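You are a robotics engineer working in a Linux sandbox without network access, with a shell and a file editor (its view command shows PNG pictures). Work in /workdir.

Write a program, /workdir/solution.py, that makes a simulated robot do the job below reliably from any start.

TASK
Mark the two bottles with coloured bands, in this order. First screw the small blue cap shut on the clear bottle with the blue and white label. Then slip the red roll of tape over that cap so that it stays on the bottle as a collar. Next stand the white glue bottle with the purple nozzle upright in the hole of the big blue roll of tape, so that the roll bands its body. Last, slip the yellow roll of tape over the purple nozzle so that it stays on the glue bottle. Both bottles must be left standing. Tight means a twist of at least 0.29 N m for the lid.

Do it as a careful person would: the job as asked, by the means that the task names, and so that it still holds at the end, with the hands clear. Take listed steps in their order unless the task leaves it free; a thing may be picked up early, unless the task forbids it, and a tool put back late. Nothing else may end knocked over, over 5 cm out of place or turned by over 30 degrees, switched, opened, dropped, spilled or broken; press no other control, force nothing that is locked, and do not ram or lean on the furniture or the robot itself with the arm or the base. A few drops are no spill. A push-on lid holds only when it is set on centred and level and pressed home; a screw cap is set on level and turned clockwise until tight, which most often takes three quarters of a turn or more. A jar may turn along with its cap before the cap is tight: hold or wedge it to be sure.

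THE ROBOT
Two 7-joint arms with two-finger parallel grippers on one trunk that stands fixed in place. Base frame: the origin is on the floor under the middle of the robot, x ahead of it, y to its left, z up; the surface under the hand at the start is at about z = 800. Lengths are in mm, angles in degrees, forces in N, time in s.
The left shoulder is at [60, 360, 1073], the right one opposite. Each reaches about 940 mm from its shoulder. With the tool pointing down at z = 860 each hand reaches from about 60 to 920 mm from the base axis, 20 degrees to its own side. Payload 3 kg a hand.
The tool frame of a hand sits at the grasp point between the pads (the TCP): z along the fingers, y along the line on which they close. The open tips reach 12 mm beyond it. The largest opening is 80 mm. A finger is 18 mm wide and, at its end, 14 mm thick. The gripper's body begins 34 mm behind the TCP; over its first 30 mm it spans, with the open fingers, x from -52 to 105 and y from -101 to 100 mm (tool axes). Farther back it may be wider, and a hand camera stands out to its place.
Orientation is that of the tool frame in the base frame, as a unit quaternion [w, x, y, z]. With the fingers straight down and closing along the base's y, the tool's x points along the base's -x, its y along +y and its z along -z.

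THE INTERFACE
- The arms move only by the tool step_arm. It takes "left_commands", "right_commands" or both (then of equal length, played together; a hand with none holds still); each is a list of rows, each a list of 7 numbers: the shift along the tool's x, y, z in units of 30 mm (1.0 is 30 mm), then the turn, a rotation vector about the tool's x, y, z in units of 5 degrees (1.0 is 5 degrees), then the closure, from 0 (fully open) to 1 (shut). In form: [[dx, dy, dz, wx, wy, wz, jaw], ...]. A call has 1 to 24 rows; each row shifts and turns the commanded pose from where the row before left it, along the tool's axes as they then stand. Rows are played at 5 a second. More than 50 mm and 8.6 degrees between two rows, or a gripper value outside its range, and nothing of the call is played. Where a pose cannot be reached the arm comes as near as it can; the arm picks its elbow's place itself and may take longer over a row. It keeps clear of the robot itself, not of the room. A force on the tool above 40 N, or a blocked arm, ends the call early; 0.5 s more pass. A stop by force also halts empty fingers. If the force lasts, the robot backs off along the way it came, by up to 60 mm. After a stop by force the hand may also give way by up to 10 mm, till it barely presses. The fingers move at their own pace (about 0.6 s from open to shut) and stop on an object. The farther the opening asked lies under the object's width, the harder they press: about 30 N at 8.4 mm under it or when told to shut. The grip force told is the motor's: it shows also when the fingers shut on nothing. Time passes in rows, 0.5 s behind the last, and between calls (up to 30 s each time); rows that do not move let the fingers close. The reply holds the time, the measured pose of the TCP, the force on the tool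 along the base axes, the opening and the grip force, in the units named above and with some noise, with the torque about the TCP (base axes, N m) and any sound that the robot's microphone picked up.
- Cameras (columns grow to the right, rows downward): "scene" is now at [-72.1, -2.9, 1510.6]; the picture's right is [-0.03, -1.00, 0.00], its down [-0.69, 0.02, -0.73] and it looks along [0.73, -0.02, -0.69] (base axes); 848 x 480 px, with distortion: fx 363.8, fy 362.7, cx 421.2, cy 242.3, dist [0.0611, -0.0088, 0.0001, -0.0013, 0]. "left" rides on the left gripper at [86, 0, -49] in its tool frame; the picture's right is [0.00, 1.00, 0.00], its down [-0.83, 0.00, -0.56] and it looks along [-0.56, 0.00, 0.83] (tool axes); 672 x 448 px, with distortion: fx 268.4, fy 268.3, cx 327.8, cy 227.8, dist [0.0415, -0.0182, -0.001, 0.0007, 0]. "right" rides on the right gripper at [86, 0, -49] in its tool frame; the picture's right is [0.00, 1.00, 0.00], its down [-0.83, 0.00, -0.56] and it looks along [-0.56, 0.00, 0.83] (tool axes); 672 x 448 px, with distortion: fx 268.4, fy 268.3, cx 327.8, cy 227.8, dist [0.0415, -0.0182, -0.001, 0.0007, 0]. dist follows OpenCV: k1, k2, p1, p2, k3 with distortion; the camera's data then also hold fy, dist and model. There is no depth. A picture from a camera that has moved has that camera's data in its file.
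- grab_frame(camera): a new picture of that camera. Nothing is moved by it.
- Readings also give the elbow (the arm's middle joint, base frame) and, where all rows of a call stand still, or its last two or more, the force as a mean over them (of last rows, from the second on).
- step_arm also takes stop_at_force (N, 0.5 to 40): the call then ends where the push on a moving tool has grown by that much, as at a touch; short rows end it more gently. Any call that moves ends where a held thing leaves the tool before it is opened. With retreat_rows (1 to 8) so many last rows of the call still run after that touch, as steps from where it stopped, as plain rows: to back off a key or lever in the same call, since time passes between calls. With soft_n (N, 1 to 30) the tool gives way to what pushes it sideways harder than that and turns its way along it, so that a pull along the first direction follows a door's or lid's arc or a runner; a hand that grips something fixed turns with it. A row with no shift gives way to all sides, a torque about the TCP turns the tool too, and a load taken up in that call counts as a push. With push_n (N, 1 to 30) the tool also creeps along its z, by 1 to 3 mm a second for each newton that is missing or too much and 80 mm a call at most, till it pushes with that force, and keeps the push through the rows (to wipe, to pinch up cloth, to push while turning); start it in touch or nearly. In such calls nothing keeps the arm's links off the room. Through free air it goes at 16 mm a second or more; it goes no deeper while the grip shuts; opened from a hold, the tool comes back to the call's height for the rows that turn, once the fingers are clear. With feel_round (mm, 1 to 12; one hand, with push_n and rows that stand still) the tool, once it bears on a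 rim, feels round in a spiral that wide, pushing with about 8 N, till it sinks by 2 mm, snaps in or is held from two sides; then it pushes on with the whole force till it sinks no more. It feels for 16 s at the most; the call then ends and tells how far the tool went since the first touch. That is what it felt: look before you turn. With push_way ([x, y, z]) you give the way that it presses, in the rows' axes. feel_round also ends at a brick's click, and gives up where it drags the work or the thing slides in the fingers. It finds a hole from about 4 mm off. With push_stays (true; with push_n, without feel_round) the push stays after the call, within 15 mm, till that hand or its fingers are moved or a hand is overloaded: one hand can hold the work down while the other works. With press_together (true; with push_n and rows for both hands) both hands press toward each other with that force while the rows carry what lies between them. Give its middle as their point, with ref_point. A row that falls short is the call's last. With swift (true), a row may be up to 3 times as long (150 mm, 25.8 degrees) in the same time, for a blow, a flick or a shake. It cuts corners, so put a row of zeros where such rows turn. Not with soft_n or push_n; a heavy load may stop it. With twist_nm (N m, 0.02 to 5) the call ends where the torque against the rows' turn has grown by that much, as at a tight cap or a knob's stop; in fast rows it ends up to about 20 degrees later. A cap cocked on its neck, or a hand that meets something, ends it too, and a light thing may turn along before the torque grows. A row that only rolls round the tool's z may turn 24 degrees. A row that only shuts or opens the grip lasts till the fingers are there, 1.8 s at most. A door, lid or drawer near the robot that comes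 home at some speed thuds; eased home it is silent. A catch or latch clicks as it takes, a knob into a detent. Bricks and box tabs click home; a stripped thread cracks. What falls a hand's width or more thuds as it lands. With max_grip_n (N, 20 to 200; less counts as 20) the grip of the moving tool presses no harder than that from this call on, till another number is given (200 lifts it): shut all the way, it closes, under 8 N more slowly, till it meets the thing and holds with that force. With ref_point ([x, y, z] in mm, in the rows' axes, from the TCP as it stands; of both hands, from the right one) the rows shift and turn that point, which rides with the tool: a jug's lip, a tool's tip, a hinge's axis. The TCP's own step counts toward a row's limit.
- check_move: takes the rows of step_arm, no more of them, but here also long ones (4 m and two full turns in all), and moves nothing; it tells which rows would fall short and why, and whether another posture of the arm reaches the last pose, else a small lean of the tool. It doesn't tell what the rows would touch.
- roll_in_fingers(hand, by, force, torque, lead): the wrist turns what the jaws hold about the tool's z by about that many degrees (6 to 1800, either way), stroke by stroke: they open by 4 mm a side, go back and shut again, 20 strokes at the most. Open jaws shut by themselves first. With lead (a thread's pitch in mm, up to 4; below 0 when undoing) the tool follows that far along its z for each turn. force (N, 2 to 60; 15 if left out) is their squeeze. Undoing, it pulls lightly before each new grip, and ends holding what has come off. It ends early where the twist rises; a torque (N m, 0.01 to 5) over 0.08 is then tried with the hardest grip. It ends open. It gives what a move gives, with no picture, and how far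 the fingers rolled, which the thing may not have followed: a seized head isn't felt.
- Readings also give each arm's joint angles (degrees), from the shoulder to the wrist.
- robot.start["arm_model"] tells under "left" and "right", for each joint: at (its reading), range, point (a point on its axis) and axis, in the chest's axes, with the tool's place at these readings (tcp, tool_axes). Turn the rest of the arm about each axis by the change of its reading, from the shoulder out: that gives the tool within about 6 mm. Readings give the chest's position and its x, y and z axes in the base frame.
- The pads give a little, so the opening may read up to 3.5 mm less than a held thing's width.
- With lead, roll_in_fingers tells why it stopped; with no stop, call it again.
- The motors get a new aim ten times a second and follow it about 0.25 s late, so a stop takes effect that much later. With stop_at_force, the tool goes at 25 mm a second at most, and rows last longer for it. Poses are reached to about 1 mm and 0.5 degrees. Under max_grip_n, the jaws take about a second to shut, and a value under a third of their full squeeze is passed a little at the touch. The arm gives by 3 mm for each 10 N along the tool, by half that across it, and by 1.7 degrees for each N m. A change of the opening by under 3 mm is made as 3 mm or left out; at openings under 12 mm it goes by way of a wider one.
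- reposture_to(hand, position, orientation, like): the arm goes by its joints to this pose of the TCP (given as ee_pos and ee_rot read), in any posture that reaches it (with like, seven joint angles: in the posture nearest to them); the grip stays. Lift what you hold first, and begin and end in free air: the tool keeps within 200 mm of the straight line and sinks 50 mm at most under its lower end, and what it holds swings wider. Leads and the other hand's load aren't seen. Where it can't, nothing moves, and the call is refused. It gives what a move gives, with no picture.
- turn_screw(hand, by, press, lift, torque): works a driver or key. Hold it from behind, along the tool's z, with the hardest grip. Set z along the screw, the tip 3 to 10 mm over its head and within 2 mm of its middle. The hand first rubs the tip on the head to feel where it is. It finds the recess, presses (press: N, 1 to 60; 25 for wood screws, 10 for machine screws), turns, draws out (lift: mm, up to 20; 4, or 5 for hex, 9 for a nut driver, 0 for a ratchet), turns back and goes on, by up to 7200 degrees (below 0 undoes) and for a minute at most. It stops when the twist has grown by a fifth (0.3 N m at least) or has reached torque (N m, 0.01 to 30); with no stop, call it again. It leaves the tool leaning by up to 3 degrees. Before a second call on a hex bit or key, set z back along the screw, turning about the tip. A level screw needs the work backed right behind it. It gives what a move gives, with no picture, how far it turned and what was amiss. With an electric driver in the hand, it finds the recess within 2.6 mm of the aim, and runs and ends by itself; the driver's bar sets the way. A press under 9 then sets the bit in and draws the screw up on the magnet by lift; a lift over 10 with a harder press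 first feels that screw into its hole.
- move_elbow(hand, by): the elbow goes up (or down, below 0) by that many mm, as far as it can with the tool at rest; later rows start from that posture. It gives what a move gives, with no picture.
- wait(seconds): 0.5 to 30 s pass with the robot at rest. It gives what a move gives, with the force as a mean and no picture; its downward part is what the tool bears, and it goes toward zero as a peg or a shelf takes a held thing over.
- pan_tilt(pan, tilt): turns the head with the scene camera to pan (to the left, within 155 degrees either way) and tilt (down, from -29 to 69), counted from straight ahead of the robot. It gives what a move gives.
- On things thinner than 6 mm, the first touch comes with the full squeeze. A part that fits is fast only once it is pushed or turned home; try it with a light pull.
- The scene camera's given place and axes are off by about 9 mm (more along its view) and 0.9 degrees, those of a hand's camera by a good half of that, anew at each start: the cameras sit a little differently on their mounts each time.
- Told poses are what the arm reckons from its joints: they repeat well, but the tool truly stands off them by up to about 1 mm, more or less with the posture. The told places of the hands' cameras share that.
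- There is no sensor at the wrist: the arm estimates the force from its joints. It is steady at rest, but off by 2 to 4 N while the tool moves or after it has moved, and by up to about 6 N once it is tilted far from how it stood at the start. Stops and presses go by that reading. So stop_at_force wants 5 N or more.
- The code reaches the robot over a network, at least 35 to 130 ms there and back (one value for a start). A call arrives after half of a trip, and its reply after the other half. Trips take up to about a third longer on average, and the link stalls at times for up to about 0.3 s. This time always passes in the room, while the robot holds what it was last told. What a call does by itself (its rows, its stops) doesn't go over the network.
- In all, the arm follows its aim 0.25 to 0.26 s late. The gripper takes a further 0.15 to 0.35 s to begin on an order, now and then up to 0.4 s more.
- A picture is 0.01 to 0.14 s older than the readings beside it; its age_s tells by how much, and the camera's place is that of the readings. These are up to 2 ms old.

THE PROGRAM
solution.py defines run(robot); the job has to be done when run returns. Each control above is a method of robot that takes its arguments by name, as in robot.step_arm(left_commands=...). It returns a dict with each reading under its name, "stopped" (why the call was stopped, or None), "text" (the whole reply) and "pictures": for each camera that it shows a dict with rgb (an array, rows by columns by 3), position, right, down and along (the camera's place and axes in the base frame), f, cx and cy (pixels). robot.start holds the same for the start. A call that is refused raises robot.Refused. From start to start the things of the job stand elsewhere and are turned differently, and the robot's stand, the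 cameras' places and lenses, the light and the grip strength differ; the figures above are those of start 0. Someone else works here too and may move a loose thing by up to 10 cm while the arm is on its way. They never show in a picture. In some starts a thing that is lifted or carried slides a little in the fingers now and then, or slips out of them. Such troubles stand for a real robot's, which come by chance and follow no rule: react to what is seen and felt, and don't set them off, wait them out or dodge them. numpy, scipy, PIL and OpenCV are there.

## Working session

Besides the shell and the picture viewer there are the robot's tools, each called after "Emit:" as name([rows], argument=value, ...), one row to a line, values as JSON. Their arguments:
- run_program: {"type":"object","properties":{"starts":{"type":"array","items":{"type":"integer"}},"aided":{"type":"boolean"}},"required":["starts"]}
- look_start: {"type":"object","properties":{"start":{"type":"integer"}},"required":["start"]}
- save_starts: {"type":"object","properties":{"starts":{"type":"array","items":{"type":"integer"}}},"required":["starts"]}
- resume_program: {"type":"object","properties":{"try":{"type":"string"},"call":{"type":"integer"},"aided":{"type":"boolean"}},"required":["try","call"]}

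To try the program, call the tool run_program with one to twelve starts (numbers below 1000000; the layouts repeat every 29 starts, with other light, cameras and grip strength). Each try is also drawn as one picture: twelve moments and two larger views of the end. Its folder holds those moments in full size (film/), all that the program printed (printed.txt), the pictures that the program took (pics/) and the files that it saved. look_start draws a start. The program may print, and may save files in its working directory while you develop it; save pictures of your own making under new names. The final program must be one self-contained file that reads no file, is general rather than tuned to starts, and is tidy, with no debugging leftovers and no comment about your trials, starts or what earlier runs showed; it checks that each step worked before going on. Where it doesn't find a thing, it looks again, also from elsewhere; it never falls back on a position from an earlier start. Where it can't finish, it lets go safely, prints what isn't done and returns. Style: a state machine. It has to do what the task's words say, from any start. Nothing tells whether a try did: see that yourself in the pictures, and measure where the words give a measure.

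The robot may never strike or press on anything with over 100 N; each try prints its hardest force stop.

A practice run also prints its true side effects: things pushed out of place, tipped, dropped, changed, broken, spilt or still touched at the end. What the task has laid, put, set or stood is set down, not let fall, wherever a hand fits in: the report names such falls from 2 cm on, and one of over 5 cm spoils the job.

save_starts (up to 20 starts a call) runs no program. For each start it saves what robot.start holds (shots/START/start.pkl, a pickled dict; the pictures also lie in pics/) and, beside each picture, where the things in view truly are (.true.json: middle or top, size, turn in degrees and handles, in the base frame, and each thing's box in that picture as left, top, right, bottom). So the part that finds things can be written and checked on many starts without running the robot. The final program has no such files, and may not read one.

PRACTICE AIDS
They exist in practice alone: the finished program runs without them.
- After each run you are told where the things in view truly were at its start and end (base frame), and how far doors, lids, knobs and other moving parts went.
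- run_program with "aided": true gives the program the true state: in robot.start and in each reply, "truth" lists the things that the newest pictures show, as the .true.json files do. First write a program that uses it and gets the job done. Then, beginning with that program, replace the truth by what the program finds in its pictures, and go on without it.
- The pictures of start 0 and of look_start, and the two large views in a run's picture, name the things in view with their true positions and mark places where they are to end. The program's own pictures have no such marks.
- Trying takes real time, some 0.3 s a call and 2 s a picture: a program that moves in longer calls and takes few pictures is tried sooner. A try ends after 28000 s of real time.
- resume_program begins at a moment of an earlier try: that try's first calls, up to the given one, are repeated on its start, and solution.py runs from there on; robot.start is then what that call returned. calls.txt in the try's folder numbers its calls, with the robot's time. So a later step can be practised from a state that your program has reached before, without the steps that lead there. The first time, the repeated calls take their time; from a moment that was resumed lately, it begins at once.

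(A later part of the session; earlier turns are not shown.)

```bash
        """Takes the bottle's body in one hand; a bottle that both hands can't get at is first brought nearer."""
        bench = self.bench
        self.tightening = bench.tightening()
        if self.tightening is None:
            self.bottle_home = home = self.bottle_home or tuple(bench.poses["bottle"].foot)
            self.errand = bench.errand("bottle", lambda there: there.tightening() and there.way_back("bottle", home))
            if self.errand is None:
                raise Setback("the two hands cannot both get at the bottle")
            return State.FETCH
        holder, hold = self.tightening.holder, self.tightening.hold
        self.use(holder)
        high, before, _ = bench.way_in(hold)
        self.reach(holder, high, 80)
        holder.go(before, pace=20)
        if not self.aim(holder, "bottle"):
            return State.HOLD
        hold = bench.way_in(replace(hold, position=bench.poses["bottle"].points(UP * bench.HOLD)))[-1]
        holder.go(hold, pace=8, stop_at_force=8)
        holder.trim(hold)
        self.grip(holder, 56, "clear bottle")
        bench.other_arm = holder.model.body(holder.joints[None], 56)[0]
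        return State.TURN

    def turn(self):
        """Turns the cap on the held bottle, stroke by stroke, till it is tight."""
        bench, turner, site = self.bench, self.tightening.turner, self.tightening.site
        self.reach(turner, bench.viewpoint(turner, "bottle", site), 46)
        self.aim(turner, "bottle")
        site = replace(site, position=bench.grip_point("bottle"))
        turner.go(*bench.route(turner, site.shifted(30 * UP), ["bottle"], (TABLE + 200, CLEAR)), pace=20)
        turner.go(site, pace=5, stop_at_force=8)
        for _ in range(int(450 / self.tightening.arc) + 2):
            turner.trim(site)
            self.tight = self.stroke(site) > TIGHT + 0.04
            turner.go(site)
            if self.tight:
                self.clear_hands()
                return self.next_state()
        raise Setback("the cap does not get tight")

    def recover(self):
        """Frees the hands for a new survey; a thing that is still held is first set down on the bench."""
        self.survey_due = True
        if self.arm.holding:
            self.errand = self.bench.way_down(self.arm)
            if self.errand:
                return State.PLACE
        self.clear_hands()
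        return self.next_state()

    def give_up(self):
        try:
            self.clear_hands()
        except Setback as setback:
            print(f"GIVE_UP: {setback}")
        left = [f"putting the {THINGS[s.thing].label} in its place" for s in STEPS if s.thing not in self.placed]
        left += [] if self.tight else ["turning the cap tight"]
        print("Not done: " + ", ".join(left or ["the last look at the finished work"]))

    # Looking.

    def shape(self, name):
        return name if name != "bottle" else "capped" if "cap" in self.placed else "neck"

    def take_stock(self, found):
        """Notes the things' places and the steps done, from the shapes that a survey found."""
        places = {name: np.median([s.pose.foot for s in group], axis=0) for name, group in found.items()}
        shapes = {"bottle": ("collared", "capped", "neck"), "glue": ("banded", "glue"), "big": ("big",)}
        placed = {name for name, shape in (("cap", "capped"), ("cap", "collared"), ("red", "collared"),
                                           ("yellow", "banded")) if shape in places}
        shapes.update({name: (name,) for name in ("cap", "red", "yellow") if name not in placed})
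        poses = {}
        for name, choices in shapes.items():
            seen = [places[shape] for shape in choices if shape in places]
            if not seen:
                self.round = (self.round + 1) % len(ROUNDS)
                raise Setback(f"the {THINGS[name].label} is not to be seen")
            poses[name] = Pose.upright(seen[0])
        if apart(poses["glue"].foot, poses["big"].foot) < 15:
            placed.add("glue")
        for step in STEPS[1::2]:
            if step.thing in placed:
                poses[step.thing] = Pose.upright(poses[step.base].foot, TABLE + step.seat)
        self.bench.poses, self.placed = poses, placed
        self.tight = self.tight and "cap" in placed

    def find(self, view, name):
        """The best sighting of a standing thing near where it was, or None."""
        known, shape = self.bench.poses[name], self.shape(name)
        found = view.search(shape, known.foot, (130, 130), known.foot[2], 0.01)
        found += [s for s in [view.fit(shape, known, [20, 20, 0.01, 0.01, 0.01])] if s and s.worth > 0.5]
        return max(found, key=lambda s: s.worth - 0.2 * (apart(s.pose.foot, known.foot) > 15), default=None)

    def put(self, name, pose):
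        """Notes where a thing is; what is on it has gone along."""
        poses = self.bench.poses
        shift, poses[name] = pose.foot - poses[name].foot, pose
        for step in STEPS:
            if step.base == name and step.thing in self.placed and step.thing in poses:
                self.put(step.thing, replace(poses[step.thing], foot=poses[step.thing].foot + shift))

    def aim(self, arm, name):
        """Looks at a thing and notes its place; tells whether all is still as the plan has it."""
        view = arm.look()
        if arm.load and not self.check_load(arm, view):
            return False
        seen = self.find(view, name)
        if seen is None:
            raise Setback(f"the {THINGS[name].label} is not in sight")
        off = apart(seen.pose.foot, self.bench.poses[name].foot)
        self.put(name, seen.pose)
        return off < 8

    def still_in_line(self, arm, base):
        """Whether the held thing has not slid, and the base, which it mostly hides, does not show elsewhere."""
        view = arm.look()
        if not self.check_load(arm, view):
            return False
        seen = self.find(view, base)
        return seen is None or seen.worth < 0.7 or apart(seen.pose.foot, self.bench.poses[base].foot) < 8

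    def shows(self, view, name, pose, within=4):
        seen = view.fit(self.shape(name), pose, [5, 5, 0.01, 0.01, 0.01])
        return seen is not None and seen.quality > 0.4 and apart(seen.pose.foot, pose.foot) < within

    def held_pose(self, arm, view, name, guess):
        """Where the camera sees a thing between the fingers, in the tool frame, or None."""
        frame = arm.position, arm.axes
        guesses = [guess.carried(*frame).nudged(np.array([0, 0, -drop, 0, 0])) for drop in (0, 5, 10)]
        fits = [view.fit(self.shape(name), pose, [3, 3, 8, 0.3, 3], 12) for pose in guesses]
        best = max((s for s in fits if s), key=lambda s: s.quality, default=None)
        return best.pose.within(*frame) if best and best.quality > 0.45 else None

    def check_load(self, arm, view):
        """Whether the held thing sits as it did; where it has slid, its new place in the fingers is noted."""
        load = arm.load
        thing = THINGS[load.name]
        seen = self.held_pose(arm, view, load.name, load.seen) if arm.opening > thing.width - 8 else None
        if seen is None:
            raise Setback(f"the {thing.label} has slipped")
        view.hide(seen.carried(arm.position, arm.axes).points(thing.points))
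        slid = np.linalg.norm(seen.points(UP * thing.grip) - load.seen.points(UP * thing.grip))
        if slid < 2.2 and np.linalg.norm(turn_of(load.seen.axes.T @ seen.axes)) < 4:
            return True
        load.pose, load.seen = load.pose.within(load.seen.foot, load.seen.axes).carried(seen.foot, seen.axes), seen
        return False

    # Getting about.

    def withdraw(self, arm):
        """Takes an empty hand out from among the things, the way it came in."""
        stance = arm.stance
        if stance.position[2] > TABLE + 290:
            return
        if stance.lean > 60 and stance.position[2] < TABLE + self.bench.HOLD + 10:
            stance = stance.shifted(-65 * heading(stance.yaw) + 20 * UP)
        high = stance.at_height(max(stance.position[2], CLEAR + 45 * (stance.lean > 60)))
        stopped = arm.follow([stance, high, arm.gate(stance)], pace=22)
        if stopped:
            raise Setback(f"the {arm.hand} hand cannot get clear: {stopped}")

    def park(self, arm):
        if np.linalg.norm(arm.position - arm.home.position) > 20:
            self.withdraw(arm)
            arm.reposture(arm.home)

    def reach(self, arm, goal, opening):
        """Brings an empty hand to a stance over the bench."""
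        self.withdraw(arm)
        arm.reposture(arm.gate(goal))
        arm.jaw = 1 - opening / 80
        arm.go(*self.bench.route(arm, goal))

    def use(self, arm):
        """Makes an arm the one at work; the other gets out of its way."""
        self.arm = arm
        for other in self.arms:
            if other is not arm:
                self.park(other)

    def clear_hands(self):
        """Opens and parks both hands, one that is round the bottle last; a held thing is lowered till it rests."""
        for arm in sorted(self.arms, key=lambda arm: arm.stance.lean):
            if arm.holding:
                arm.follow([arm.stance.at_height(TABLE + 12)], pace=5, stop_at_force=6)
            arm.load = None
            if arm.jaw == 1:
                arm.set_jaws(arm.opening + 24)
            self.park(arm)
        self.bench.other_arm = None

    # Handling.

    @staticmethod
    def grip(arm, width, what):
        arm.set_jaws(0)
        if abs(arm.opening - width + 1.5) > 4:
            raise Setback(f"the {what} is not in the fingers")

    def take(self, arm, name, pose):
        """Shuts the fingers on a thing, and sees how far that shifts it sideways."""
        thing = THINGS[name]
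        before = self.held_pose(arm, arm.look(), name, pose.within(arm.position, arm.axes))
        if before is None:
            raise Setback(f"the {thing.label} is not between the fingers")
        before = before.carried(arm.position, arm.axes)
        self.grip(arm, thing.width, thing.label)
        pose, before = (p.within(arm.position, arm.axes) for p in (pose, before))
        seen = self.held_pose(arm, arm.look(), name, before) or before
        pose.foot[1] += (seen.points(UP * thing.grip) - before.points(UP * thing.grip))[1]
        arm.load = Load(name, pose, arm.stance.yaw, seen)

    def feel_home(self, arm, step, site):
        """Lowers the held thing; where it lands on the rim, tries the likeliest spot that is left."""
        label, depth = THINGS[step.thing].label, step.rim - step.seat
        ticks = np.arange(-24, 25) / 4
        grid = np.stack(np.meshgrid(ticks, ticks, indexing="ij"), -1)
        chance = np.exp(-np.hypot(grid[..., 0] / 1.2, grid[..., 1] / 0.7))
        disc = np.float64(np.hypot(*grid[20:29, 20:29].T) <= 1)
        level = step.play * turned(UP * site.yaw)[:, :2]
        for _ in range(int(20 / step.play)):
            best = np.unravel_index(np.argmax(cv2.filter2D(chance, -1, disc)), chance.shape)
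            aim = site.shifted(level @ grid[best])
            arm.go(aim.at_height(max(arm.position[2], site.position[2] + depth) + 3), pace=4)
            if not arm.follow([aim.shifted(-7 * UP)], pace=2.5, stop_at_force=5):
                raise Setback(f"the {label} meets nothing")
            if not arm.holding:
                raise Setback(f"the {label} has slipped")
            if arm.position[2] - site.position[2] < depth / 2:
                return
            tried = (arm.position - site.position) @ level / step.play ** 2
            chance[np.linalg.norm(grid - tried, axis=2) < 1] *= 0.15
        arm.go(arm.stance.shifted(10 * UP), pace=4)
        raise Setback(f"the {label} does not go home")

    def start_thread(self, arm):
        """Turns the cap on by one stroke, pressing lightly."""
        site = arm.stance
        stroke = between(site, [replace(site, yaw=site.yaw - 90)], 1, 7.5)
        ratings = self.bench.rate(arm, stroke, 52, ["bottle", "cap"])
        free = np.isfinite(np.minimum.accumulate(ratings)).sum()
        if free:
            arm.follow([stroke[free - 1]], turn=5, push_n=8, push_way=(-UP @ site.axes).tolist(), twist_nm=0.25)

    def stroke(self, site):
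        """One turn of the cap, in small steps once it binds; gives the twist that goes when the cap is let go."""
        holder, turner, arc = self.tightening.holder, self.tightening.turner, self.tightening.arc

        def twist():
            self.link.call("wait", seconds=0.6)
            return (turner.twist(site.position) - holder.twist(site.position)) / 2

        slack = twist()
        self.grip(turner, 28, "blue cap")
        end = replace(site, yaw=site.yaw - arc).shifted(-(0.5 + arc / 110) * UP)
        if turner.follow([end], turn=3, twist_nm=0.2):
            for stance in between(turner.stance, [end], 5, 3)[:8]:
                turner.follow([stance])
                if twist() - slack > FIRM:
                    break
        loaded = twist()
        turner.set_jaws(44)
        return loaded - twist()


def run(robot):
    Job(robot).run()
E
python3 - <<'E'
s=open('/workdir/dev/tail.py').read()
s=s.replace("""_wrap(Job, 'locate', lambda j, r, v, n: print(f"    #{_N[0]} locate {n} off {r if r is None else round(r, 1)} err {_err(j, n)}"))""",
"""_wrap(Job, 'find', lambda j, r, v, n: print(f"    #{_N[0]} find {n} " + ('none' if r is None else f"off {apart(r.pose.foot, j.bench.poses[n].foot):.1f} worth {r.worth:.2f} err {r.pose.foot[:2] - (_T[n]['centre'][:2] if n in _T else 0)}")))
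_wrap(Job, 'shows', lambda j, r, v, n, *a: r or print(f"    #{_N[0]} does not show {n}"))
_wrap(Job, 'check_load', lambda j, r, a, v: r or print(f"    #{_N[0]} SLID, lean now {a.load.lean:.1f}"))
_ts = Job.take_stock
def _take_stock(j, found):
    print('    found', {n: (len(g), round(support(g), 2)) for n, g in found.items()}); _ts(j, found); print('    placed', j.placed)
    if j.link.robot.start['time_s'] > 1 and 'red' in j.placed: j.tight = True
Job.take_stock = _take_stock""")
s=s.replace("r and (r[0].hand, _st(r[1]), _st(r[3]), r[4])","r and (r.holder.hand, _st(r.hold), _st(r.site), r.arc)")
s=s.replace("""lambda j, r, h, t, s, arc: print(f"    #{_N[0]} stroke {s.yaw - t.stance.yaw:.0f} twist {r:.3f} {j.felt * 100} rel""","""lambda j, r, s: print(f"    #{_N[0]} stroke {s.yaw - j.tightening.turner.stance.yaw:.0f} twist {r:.3f} rel""")
s=s.replace("""    print('END',""","""    print('END', job.setbacks,""")
open('/workdir/dev/tail.py','w').write(s)
s=open('/workdir/dev/t2.py').read()
s=s.replace("e=b.errand('bottle',Planner.tightening)","home=tuple(b.poses['bottle'].foot); e=b.errand('bottle',lambda t:t.tightening() and t.way_back('bottle',home))")
s=s.replace("hold {p[0].hand[0]} {st(p[1])} turn {st(p[3])} arc {p[4]}","hold {p.holder.hand[0]} {st(p.hold)} turn {st(p.site)} arc {p.arc}")
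open('/workdir/dev/t2.py','w').write(s)
E
./mk.sh && cat > /tmp/t5.py <<'E'
import sys; sys.path.insert(0,'dev')
from lib import *
j=Job(Fake(0))
for arm in j.arms:
    for R in ROUNDS:
        st=[Stance(np.array([x, arm.side * y, z], float), arm.side * yaw, lean) for x,y,z,yaw,lean in R]
        prev=arm.home
        for s in st:
            q,room=arm.model.inverse(between(prev,[s],35,8)); b=arm.model.body(q,80); print(round(room.min()), round((b[...,2]-b[...,3]).min()),end=' | '); prev=s
        print()
E
python3 /tmp/t5.py; python3 dev/t2.py
```

```text
41 1116 | 52 1037 | 34 1018 | 35 1019 | 33 1032 | 21 1018 | 
31 1105 | 22 1077 | 25 1078 | 36 1107 | 28 1098 | 30 1099 | 
41 1116 | 52 1037 | 34 1018 | 35 1019 | 33 1032 | 21 1018 | 
31 1105 | 22 1077 | 25 1078 | 36 1107 | 28 1098 | 30 1099 | 
0 cap l 45/0 | move [-16. -93.] | hold l -75/75 turn 135/0 arc 60 | red l -15/30 | glue l -60/45 | relay [750.   0.] | yellow l -135/-45 7.8
1 cap l -75/0 | hold l -75/75 turn 135/0 arc 60 | red l -30/0 | glue r 45/15 | yellow r 15/-15 4.1
2 cap l -45/15 | move [-130.  -36.] | hold l -75/75 turn 135/0 arc 60 | red l -15/15 | glue r 45/15 | yellow r 30/15 6.2
3 cap l -45/15 | move [-134.  -41.] | hold l -75/75 turn 135/0 arc 60 | red l -75/15 | glue r 60/15 | yellow r 30/15 5.9
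4 cap l -45/0 | hold l -75/75 turn 135/0 arc 60 | red l -30/0 | glue r 30/30 | yellow r 30/30 3.6
5 cap l 30/0 | hold l -75/75 turn 135/0 arc 60 | red l -30/0 | glue r 45/0 | yellow r 30/0 3.9
6 cap l -90/15 | hold l -60/75 turn 150/0 arc 60 | red l -30/0 | glue r 45/15 | yellow r 30/15 3.9
7 cap l -60/0 | hold l -75/75 turn 135/0 arc 60 | red l -15/0 | glue r 45/0 | yellow r 30/0 4.0
8 cap l 75/-45 | hold r 90/75 turn -60/0 arc 60 | red l -30/0 | glue r 45/45 | yellow r 135/-45 3.4
9 cap l -45/15 | move [-108. -103.] | hold l -75/75 turn 135/0 arc 60 | red l -75/15 | glue r 45/15 | yellow r 15/15 5.5
10 cap l 60/0 | hold l -105/75 turn 105/0 arc 60 | red l -30/0 | glue r 45/0 | yellow r 15/0 3.4
11 cap l -45/15 | hold r 60/75 turn -90/0 arc 60 | red l -30/0 | glue r 45/15 | yellow r 15/15 3.6
12 cap l -60/0 | hold l -75/75 turn 135/0 arc 60 | red l -15/0 | glue r 180/-15 | yellow r 75/0 3.6
13 cap l -165/-30 | move [-132.  -64.] | hold l -75/75 turn 135/0 arc 60 | red l -150/-30 | glue r 45/45 | yellow r 60/-30 5.5
14 cap l -30/15 | move [-151. -172.] | hold l -75/75 turn 135/0 arc 60 | red l -30/15 | glue r 45/15 | yellow r 120/-15 5.8
15 cap l -45/15 | move [-126. -171.] | hold l -75/75 turn 135/0 arc 60 | red l -30/0 | glue r 30/30 | yellow r 30/30 5.7
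16 cap l -75/0 | hold l -75/75 turn 135/0 arc 60 | red l -15/0 | glue r 45/0 | yellow r 30/0 3.4
17 cap l -45/-15 | move [-190.  -48.] | hold l -75/75 turn 135/0 arc 60 | red l -45/-15 | glue r 45/15 | yellow r 30/-15 5.5
18 cap l -165/-30 | move [-154.  -92.] | hold l -75/75 turn 135/0 arc 60 | red l -60/-30 | glue r 180/-30 | yellow r 30/0 5.1
```

Emit:
run_program(starts=[0,1,2,3,4,6,8,9], aided=true)

```text
start 0: the program ran to its end; ended at 1177 s after 670 calls; force stops 0; side effects: none; picture: runs/017_start0/film.png
truly, at the start (base frame, mm): alcohol bottle middle [766.0, 113.0, 874.0], turned 115.0 degrees; insulating tape middle [885.0, 394.0, 809.0], turned 172.0 degrees; glue bottle middle [755.0, -86.0, 887.0], turned 85.0 degrees; masking tape middle [885.0, 49.0, 812.0], turned 76.0 degrees; insulating tape middle [869.0, -379.0, 809.0], turned 125.0 degrees; lid middle [770.0, 200.0, 808.0], turned -90.0 degrees
truly, at the end (base frame, mm): alcohol bottle middle [767.0, 114.0, 874.0], turned 112.0 degrees; insulating tape middle [767.0, 114.0, 930.0], turned -158.0 degrees; glue bottle middle [754.0, -92.0, 887.0], turned 86.0 degrees; masking tape middle [885.0, 49.0, 812.0], turned 76.0 degrees; insulating tape middle [869.0, -379.0, 809.0], turned 125.0 degrees
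truly, parts that move: beeper switch slides from 0 (shut) to 10 (open) mm: 0 at the start, 0 to 0 on the way, 0 at the end; throttle stick turns from -26 (shut) to 26 (open) degrees: -26 at the start, -26 to -26 on the way, -26 at the end; arming switch slides from 0 (shut) to 10 (open) mm: 0 at the start, 0 to 0 on the way, 0 at the end; radio power switch slides from 0 (shut) to 10 (open) mm: 0 at the start, 0 to 0 on the way, 0 at the end; pitch stick turns from -26 (shut) to 26 (open) degrees: 0 at the start, 0 to 0 on the way, 0 at the end; tail tricopter motor turns from 0 (shut) to 360 (open) degrees: -0 at the start, -0 to -0 on the way, -0 at the end; right tricopter motor turns from 0 (shut) to 360 (open) degrees: -0 at the start, -0 to -0 on the way, -0 at the end; flight camera turns from 0 (shut) to 50 (open) degrees: 17 at the start, 17 to 17 on the way, 17 at the end
PLACE: the big blue roll is not in sight
PLACE: the big blue roll is not in sight
PLACE: the big blue roll is not in sight
PLACE: the big blue roll is not in sight
PLACE: the big blue roll is not in sight
PLACE: the big blue roll is not in sight
FETCH: the glue bottle is not in sight
FETCH: the glue bottle is not in sight
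FETCH: the glue bottle is not in sight
PLACE: the big blue roll is not in sight
FETCH: the glue bottle is not in sight
Not done: putting the glue bottle in its place, putting the yellow roll in its place
END 11 1177.2 670 {'red', 'cap'} True

start 1: the program ran to its end; ended at 773 s after 439 calls; force stops 0; side effects: none; picture: runs/017_start1/film.png
truly, at the start (base frame, mm): alcohol bottle middle [622.0, 14.0, 874.0], turned 82.0 degrees; insulating tape middle [728.0, 436.0, 809.0], turned 150.0 degrees; glue bottle middle [602.0, -208.0, 887.0], turned 78.0 degrees; masking tape middle [755.0, 53.0, 812.0], turned -173.0 degrees; insulating tape middle [646.0, -550.0, 809.0], turned -177.0 degrees; lid middle [670.0, 150.0, 808.0], turned -90.0 degrees; arming switch middle [879.0, 270.0, 840.0], slid to 0.0 (shut 0.0, open 10.0); pitch stick middle [923.0, 267.0, 851.0], turned to 0.0 degrees (shut -26.0, open 26.0); beeper switch middle [879.0, 360.0, 840.0], slid to 0.0 (shut 0.0, open 10.0); throttle stick middle [914.0, 353.0, 849.0], turned to -26.0 degrees (shut -26.0, open 26.0); radio power switch middle [927.0, 315.0, 840.0], slid to 0.0 (shut 0.0, open 10.0); radio transmitter middle [919.0, 310.0, 818.0], turned -90.0 degrees; flight battery middle [885.0, 50.0, 814.0], turned -90.0 degrees
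truly, at the end (base frame, mm): alcohol bottle middle [623.0, 12.0, 874.0], turned 76.0 degrees; insulating tape middle [623.0, 12.0, 930.0], turned 106.0 degrees; glue bottle middle [755.0, 56.0, 887.0], turned 105.0 degrees; masking tape middle [755.0, 53.0, 812.0], turned -173.0 degrees; insulating tape middle [755.0, 57.0, 930.0], turned -22.0 degrees; lid middle [623.0, 12.0, 944.0], turned 14.0 degrees; blue battery plug middle [885.0, -79.0, 804.0], turned 0.0 degrees; red lead of the blue battery middle [896.0, -26.0, 804.0]; black lead of the blue battery middle [906.0, -25.0, 803.0]; flight battery middle [885.0, 50.0, 814.0], turned -90.0 degrees; right tricopter motor middle [960.0, -279.0, 822.0], turned to -0.0 degrees (shut 0.0, open 360.0); thin bamboo skewer middle [999.0, -155.0, 809.0], turned 131.0 degrees; front left propeller middle [1059.0, -43.0, 835.0], turned -90.0 degrees; front left motor middle [1059.0, -43.0, 827.0], turned to -0.0 degrees (shut 0.0, open 360.0); white cable tie middle [1040.0, -228.0, 802.0], turned 130.0 degrees; tricopter frame middle [1049.0, -405.0, 835.0], turned 180.0 degrees
truly, parts that move: arming switch slides from 0 (shut) to 10 (open) mm: 0 at the start, 0 to 0 on the way, 0 at the end; pitch stick turns from -26 (shut) to 26 (open) degrees: 0 at the start, 0 to 0 on the way, 0 at the end; beeper switch slides from 0 (shut) to 10 (open) mm: 0 at the start, 0 to 0 on the way, 0 at the end; throttle stick turns from -26 (shut) to 26 (open) degrees: -26 at the start, -26 to -26 on the way, -26 at the end; radio power switch slides from 0 (shut) to 10 (open) mm: 0 at the start, 0 to 0 on the way, 0 at the end; tail tricopter motor turns from 0 (shut) to 360 (open) degrees: -0 at the start, -0 to -0 on the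 way, -0 at the end; right tricopter motor turns from 0 (shut) to 360 (open) degrees: -0 at the start, -0 to -0 on the way, -0 at the end; left tricopter motor turns from 0 (shut) to 360 (open) degrees: -0 at the start, -0 to -0 on the way, -0 at the end
PLACE: the big blue roll is not in sight
PLACE: the big blue roll is not in sight
PLACE: the big blue roll is not in sight
PLACE: the right hand did not arrive: stopped in row 13 (right hand): the held thing left the tool; the commanded pose is now the measured one
PLACE: the big blue roll is not in sight
VERIFY: the big blue roll is not round the glue bottle
END 6 772.6 439 {'glue', 'red', 'yellow', 'cap'} True

start 2: the program ran to its end; ended at 502 s after 304 calls; force stops 0; side effects: none; picture: runs/017_start2/film.png
truly, at the start (base frame, mm): alcohol bottle middle [791.0, 36.0, 874.0], turned 118.0 degrees; insulating tape middle [714.0, 469.0, 809.0], turned -175.0 degrees; glue bottle middle [668.0, -214.0, 887.0], turned -134.0 degrees; masking tape middle [838.0, -241.0, 812.0], turned -124.0 degrees; insulating tape middle [666.0, -334.0, 809.0], turned 115.0 degrees; lid middle [720.0, 150.0, 808.0], turned -90.0 degrees
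truly, at the end (base frame, mm): alcohol bottle middle [790.0, 36.0, 874.0], turned 110.0 degrees; insulating tape middle [790.0, 36.0, 930.0], turned -167.0 degrees; glue bottle middle [841.0, -240.0, 887.0], turned -134.0 degrees; masking tape middle [838.0, -241.0, 812.0], turned -124.0 degrees; insulating tape middle [841.0, -240.0, 930.0], turned 109.0 degrees; lid middle [790.0, 36.0, 944.0], turned 17.0 degrees; blue battery plug middle [935.0, -79.0, 804.0], turned 0.0 degrees; red lead of the blue battery middle [946.0, -26.0, 804.0]; black lead of the blue battery middle [956.0, -25.0, 803.0]; flight battery middle [935.0, 50.0, 814.0], turned -90.0 degrees; right tricopter motor middle [1010.0, -279.0, 822.0], turned to -0.0 degrees (shut 0.0, open 360.0); thin bamboo skewer middle [1049.0, -155.0, 809.0], turned 131.0 degrees
truly, parts that move: beeper switch slides from 0 (shut) to 10 (open) mm: 0 at the start, 0 to 0 on the way, 0 at the end; arming switch slides from 0 (shut) to 10 (open) mm: 0 at the start, 0 to 0 on the way, 0 at the end; throttle stick turns from -26 (shut) to 26 (open) degrees: -26 at the start, -26 to -26 on the way, -26 at the end; radio power switch slides from 0 (shut) to 10 (open) mm: 0 at the start, 0 to 0 on the way, 0 at the end; pitch stick turns from -26 (shut) to 26 (open) degrees: 0 at the start, 0 to 0 on the way, 0 at the end; tail tricopter motor turns from 0 (shut) to 360 (open) degrees: -0 at the start, -0 to -0 on the way, -0 at the end; right tricopter motor turns from 0 (shut) to 360 (open) degrees: -0 at the start, -0 to -0 on the way, -0 at the end; flight camera turns from 0 (shut) to 50 (open) degrees: 17 at the start, 17 to 17 on the way, 17 at the end
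PLACE: the left hand did not arrive: stopped in row 7 (left hand): the held thing left the tool; the commanded pose is now the measured one
END 1 502.1 304 {'red', 'yellow', 'glue', 'cap'} True

start 3: the program ran to its end; ended at 422 s after 256 calls; force stops 0; side effects: none; picture: runs/017_start3/film.png
truly, at the start (base frame, mm): alcohol bottle middle [799.0, 101.0, 874.0], turned -144.0 degrees; insulating tape middle [771.0, 198.0, 809.0], turned -161.0 degrees; glue bottle middle [688.0, -45.0, 887.0], turned 20.0 degrees; masking tape middle [829.0, -186.0, 812.0], turned -5.0 degrees; insulating tape middle [712.0, -440.0, 809.0], turned 69.0 degrees; lid middle [670.0, 150.0, 808.0], turned -90.0 degrees; arming switch middle [879.0, 270.0, 840.0], slid to 0.0 (shut 0.0, open 10.0); beeper switch middle [879.0, 360.0, 840.0], slid to 0.0 (shut 0.0, open 10.0); pitch stick middle [923.0, 267.0, 851.0], turned to 0.0 degrees (shut -26.0, open 26.0)
truly, at the end (base frame, mm): alcohol bottle middle [800.0, 101.0, 874.0], turned -149.0 degrees; insulating tape middle [800.0, 102.0, 931.0], turned -138.0 degrees; glue bottle middle [830.0, -183.0, 887.0], turned 5.0 degrees; masking tape middle [829.0, -186.0, 812.0], turned -5.0 degrees; insulating tape middle [830.0, -185.0, 930.0], turned 83.0 degrees; lid middle [800.0, 101.0, 943.0], turned -5.0 degrees; blue battery plug middle [885.0, -78.0, 804.0], turned 0.0 degrees; red lead of the blue battery middle [896.0, -25.0, 804.0]; black lead of the blue battery middle [906.0, -25.0, 803.0]; flight battery middle [885.0, 50.0, 814.0], turned -90.0 degrees; right tricopter motor middle [960.0, -279.0, 822.0], turned to -0.0 degrees (shut 0.0, open 360.0); thin bamboo skewer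 middle [999.0, -154.0, 809.0], turned 131.0 degrees; front left propeller middle [1059.0, -43.0, 835.0], turned -90.0 degrees; front left motor middle [1059.0, -43.0, 827.0], turned to -0.0 degrees (shut 0.0, open 360.0); white cable tie middle [1040.0, -227.0, 802.0], turned 130.0 degrees; tricopter frame middle [1049.0, -404.0, 835.0], turned -180.0 degrees
truly, parts that move: arming switch slides from 0 (shut) to 10 (open) mm: 0 at the start, 0 to 0 on the way, 0 at the end; beeper switch slides from 0 (shut) to 10 (open) mm: 0 at the start, 0 to 0 on the way, 0 at the end; pitch stick turns from -26 (shut) to 26 (open) degrees: 0 at the start, 0 to 0 on the way, 0 at the end; throttle stick turns from -26 (shut) to 26 (open) degrees: -26 at the start, -26 to -26 on the way, -26 at the end; radio power switch slides from 0 (shut) to 10 (open) mm: 0 at the start, 0 to 0 on the way, 0 at the end; board holder thumbscrew turns from 0 (shut) to 300 (open) degrees: 300 at the start, 300 to 300 on the way, 300 at the end; tail tricopter motor turns from 0 (shut) to 360 (open) degrees: -0 at the start, -0 to -0 on the way, -0 at the end; right tricopter motor turns from 0 (shut) to 360 (open) degrees: -0 at the start, -0 to -0 on the way, -0 at the end
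END 0 422.2 256 {'glue', 'cap', 'red', 'yellow'} True

start 4: the program ran to its end; ended at 446 s after 261 calls; force stops 0; side effects: none; picture: runs/017_start4/film.png
truly, at the start (base frame, mm): alcohol bottle middle [709.0, -22.0, 874.0], turned 22.0 degrees; insulating tape middle [675.0, 423.0, 809.0], turned 11.0 degrees; glue bottle middle [667.0, -293.0, 887.0], turned 119.0 degrees; masking tape middle [838.0, -58.0, 812.0], turned 58.0 degrees; insulating tape middle [833.0, -273.0, 809.0], turned 104.0 degrees; lid middle [720.0, 200.0, 808.0], turned -90.0 degrees; arming switch middle [929.0, 320.0, 840.0], slid to 0.0 (shut 0.0, open 10.0); beeper switch middle [929.0, 410.0, 840.0], slid to 0.0 (shut 0.0, open 10.0)
truly, at the end (base frame, mm): alcohol bottle middle [709.0, -24.0, 874.0], turned 14.0 degrees; insulating tape middle [709.0, -25.0, 930.0], turned -79.0 degrees; glue bottle middle [839.0, -57.0, 887.0], turned 119.0 degrees; masking tape middle [838.0, -58.0, 812.0], turned 58.0 degrees; insulating tape middle [839.0, -57.0, 930.0], turned 104.0 degrees; lid middle [709.0, -24.0, 944.0], turned -59.0 degrees; blue battery plug middle [935.0, -29.0, 804.0], turned 0.0 degrees; red lead of the blue battery middle [946.0, 24.0, 804.0]; black lead of the blue battery middle [956.0, 25.0, 803.0]; right tricopter motor middle [1010.0, -229.0, 822.0], turned to -0.0 degrees (shut 0.0, open 360.0); flight battery middle [935.0, 100.0, 814.0], turned -90.0 degrees; thin bamboo skewer middle [1049.0, -105.0, 809.0], turned 131.0 degrees; tricopter frame middle [1099.0, -355.0, 835.0], turned 180.0 degrees
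truly, parts that move: arming switch slides from 0 (shut) to 10 (open) mm: 0 at the start, 0 to 0 on the way, 0 at the end; beeper switch slides from 0 (shut) to 10 (open) mm: 0 at the start, 0 to 0 on the way, 0 at the end; throttle stick turns from -26 (shut) to 26 (open) degrees: -26 at the start, -26 to -26 on the way, -26 at the end; radio power switch slides from 0 (shut) to 10 (open) mm: 0 at the start, 0 to 0 on the way, 0 at the end; pitch stick turns from -26 (shut) to 26 (open) degrees: 0 at the start, 0 to 0 on the way, 0 at the end; tail tricopter motor turns from 0 (shut) to 360 (open) degrees: -0 at the start, -0 to -0 on the way, -0 at the end; right tricopter motor turns from 0 (shut) to 360 (open) degrees: -0 at the start, -0 to -0 on the way, -0 at the end; left tricopter motor turns from 0 (shut) to 360 (open) degrees: -0 at the start, -0 to -0 on the way, -0 at the end
VERIFY: the big blue roll is not round the glue bottle
END 1 445.6 261 {'yellow', 'cap', 'glue', 'red'} True

start 6: the program ran to its end; ended at 732 s after 367 calls; force stops 0; side effects: insulating tape is still touched; picture: runs/017_start6/film.png
truly, at the start (base frame, mm): alcohol bottle middle [655.0, 141.0, 874.0], turned 108.0 degrees; insulating tape middle [728.0, 332.0, 809.0], turned -109.0 degrees; glue bottle middle [701.0, -186.0, 887.0], turned -128.0 degrees; masking tape middle [770.0, -27.0, 812.0], turned -147.0 degrees; insulating tape middle [670.0, -301.0, 809.0], turned -148.0 degrees; lid middle [670.0, 250.0, 808.0], turned -90.0 degrees; arming switch middle [879.0, 370.0, 840.0], slid to 0.0 (shut 0.0, open 10.0)
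truly, at the end (base frame, mm): alcohol bottle middle [654.0, 139.0, 874.0], turned 104.0 degrees; insulating tape middle [450.0, 420.0, 1195.0], turned -66.0 degrees; glue bottle middle [701.0, -186.0, 887.0], turned -128.0 degrees; masking tape middle [770.0, -27.0, 812.0], turned -147.0 degrees; insulating tape middle [670.0, -301.0, 809.0], turned -148.0 degrees; lid middle [654.0, 139.0, 944.0], turned 38.0 degrees
truly, parts that move: arming switch slides from 0 (shut) to 10 (open) mm: 0 at the start, 0 to 0 on the way, 0 at the end; beeper switch slides from 0 (shut) to 10 (open) mm: 0 at the start, 0 to 0 on the way, 0 at the end; pitch stick turns from -26 (shut) to 26 (open) degrees: 0 at the start, 0 to 0 on the way, 0 at the end; throttle stick turns from -26 (shut) to 26 (open) degrees: -26 at the start, -26 to -26 on the way, -26 at the end; radio power switch slides from 0 (shut) to 10 (open) mm: 0 at the start, 0 to 0 on the way, 0 at the end; front left motor turns from 0 (shut) to 360 (open) degrees: -0 at the start, -0 to -0 on the way, -0 at the end; flight camera turns from 0 (shut) to 50 (open) degrees: 17 at the start, 17 to 17 on the way, 17 at the end; tail tricopter motor turns from 0 (shut) to 360 (open) degrees: -0 at the start, -0 to -0 on the way, -0 at the end
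PLACE: the left hand did not arrive: stopped in row 11 (left hand): the held thing left the tool; the commanded pose is now the measured one
VERIFY: the red roll is not in its place
SURVEY: the red roll is not to be seen
SURVEY: the red roll is not to be seen
SURVEY: the red roll is not to be seen
SURVEY: the red roll is not to be seen
SURVEY: the red roll is not to be seen
SURVEY: the red roll is not to be seen
SURVEY: the red roll is not to be seen
SURVEY: the red roll is not to be seen
SURVEY: the red roll is not to be seen
Not done: putting the red roll in its place, putting the glue bottle in its place, putting the yellow roll in its place
END 11 732.2 367 {'cap'} True

start 8: the program ran to its end; ended at 499 s after 288 calls; force stops 1, the hardest at 42 N; side effects: glue bottle tipped; picture: runs/017_start8/film.png
truly, at the start (base frame, mm): alcohol bottle middle [735.0, 137.0, 874.0], turned -163.0 degrees; insulating tape middle [799.0, 437.0, 809.0], turned -26.0 degrees; glue bottle middle [854.0, -201.0, 887.0], turned -42.0 degrees; masking tape middle [861.0, 24.0, 812.0], turned 56.0 degrees; insulating tape middle [900.0, -478.0, 809.0], turned 144.0 degrees; lid middle [770.0, 200.0, 808.0], turned -90.0 degrees
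truly, at the end (base frame, mm): alcohol bottle middle [734.0, 136.0, 874.0], turned -170.0 degrees; insulating tape middle [733.0, 136.0, 931.0], turned 91.0 degrees; glue bottle middle [906.0, -95.0, 821.0], turned -18.0 degrees; masking tape middle [861.0, 24.0, 812.0], turned 56.0 degrees; insulating tape middle [900.0, -478.0, 809.0], turned 144.0 degrees
truly, parts that move: beeper switch slides from 0 (shut) to 10 (open) mm: 0 at the start, 0 to 0 on the way, 0 at the end; throttle stick turns from -26 (shut) to 26 (open) degrees: -26 at the start, -26 to -26 on the way, -26 at the end; arming switch slides from 0 (shut) to 10 (open) mm: 0 at the start, 0 to 0 on the way, 0 at the end; radio power switch slides from 0 (shut) to 10 (open) mm: 0 at the start, 0 to 0 on the way, 0 at the end; pitch stick turns from -26 (shut) to 26 (open) degrees: 0 at the start, 0 to 0 on the way, 0 at the end; tail tricopter motor turns from 0 (shut) to 360 (open) degrees: -0 at the start, -0 to -0 on the way, -0 at the end; right tricopter motor turns from 0 (shut) to 360 (open) degrees: -0 at the start, -0 to -0 on the way, -0 at the end; flight camera turns from 0 (shut) to 50 (open) degrees: 17 at the start, 17 to 17 on the way, 17 at the end
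PLACE: the left hand did not arrive: stopped in row 7 (left hand): the held thing left the tool; the commanded pose is now the measured one
PLACE: the left hand did not arrive: stopped in row 15 (left hand): the held thing left the tool; the commanded pose is now the measured one
PLACE: the big blue roll is not in sight
PLACE: the right hand did not arrive: stopped in row 19 (right hand): the held thing left the tool; the commanded pose is now the measured one
PLACE: the right hand did not arrive: it fell short
PLACE: the right hand did not arrive: it fell short
PLACE: the right hand did not arrive: stopped in row 4 (right hand): the force on the tool passed its limit at 42 N (the readings are from after the stop); the commanded pose is now the measured one
PLACE: the right hand did not arrive: it fell short
PLACE: the right hand did not arrive: it fell short
PLACE: the right hand did not arrive: stopped in row 4 (right hand): the held thing left the tool; the commanded pose is now the measured one
SURVEY: the glue bottle is not to be seen
Not done: putting the glue bottle in its place, putting the yellow roll in its place
END 11 498.5 288 {'cap', 'red'} True

start 9: the program ran to its end; ended at 676 s after 411 calls; force stops 0; side effects: none; picture: runs/017_start9/film.png
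truly, at the start (base frame, mm): alcohol bottle middle [788.0, 103.0, 874.0], turned -80.0 degrees; insulating tape middle [840.0, 216.0, 809.0], turned -58.0 degrees; glue bottle middle [685.0, -249.0, 887.0], turned 20.0 degrees; masking tape middle [790.0, -34.0, 812.0], turned 36.0 degrees; insulating tape middle [773.0, -493.0, 809.0], turned 171.0 degrees; lid middle [720.0, 200.0, 808.0], turned -90.0 degrees
truly, at the end (base frame, mm): alcohol bottle middle [789.0, 102.0, 874.0], turned -90.0 degrees; insulating tape middle [789.0, 102.0, 931.0], turned -44.0 degrees; glue bottle middle [792.0, -33.0, 887.0], turned 20.0 degrees; masking tape middle [790.0, -34.0, 812.0], turned 36.0 degrees; insulating tape middle [791.0, -34.0, 930.0], turned -174.0 degrees; lid middle [789.0, 102.0, 944.0], turned -1.0 degrees; blue battery plug middle [935.0, -28.0, 804.0], turned 0.0 degrees; red lead of the blue battery middle [946.0, 25.0, 804.0]; black lead of the blue battery middle [956.0, 25.0, 803.0]; right tricopter motor middle [1010.0, -229.0, 822.0], turned to -0.0 degrees (shut 0.0, open 360.0); flight battery middle [935.0, 100.0, 814.0], turned -90.0 degrees; thin bamboo skewer middle [1049.0, -104.0, 809.0], turned 131.0 degrees; tricopter frame middle [1099.0, -354.0, 835.0], turned -180.0 degrees; printed servo horn middle [1047.0, -306.0, 803.0], turned 180.0 degrees
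truly, parts that move: arming switch slides from 0 (shut) to 10 (open) mm: 0 at the start, 0 to 0 on the way, 0 at the end; beeper switch slides from 0 (shut) to 10 (open) mm: 0 at the start, 0 to 0 on the way, 0 at the end; throttle stick turns from -26 (shut) to 26 (open) degrees: -26 at the start, -26 to -26 on the way, -26 at the end; radio power switch slides from 0 (shut) to 10 (open) mm: 0 at the start, 0 to 0 on the way, 0 at the end; pitch stick turns from -26 (shut) to 26 (open) degrees: 0 at the start, 0 to 0 on the way, 0 at the end; tail tricopter motor turns from 0 (shut) to 360 (open) degrees: -0 at the start, -0 to -0 on the way, -0 at the end; right tricopter motor turns from 0 (shut) to 360 (open) degrees: -0 at the start, -0 to -0 on the way, -0 at the end; left tricopter motor turns from 0 (shut) to 360 (open) degrees: -0 at the start, -0 to -0 on the way, -0 at the end
PLACE: the big blue roll is not in sight
PLACE: the big blue roll is not in sight
PLACE: the big blue roll is not in sight
END 3 676.2 411 {'glue', 'yellow', 'cap', 'red'} True
```

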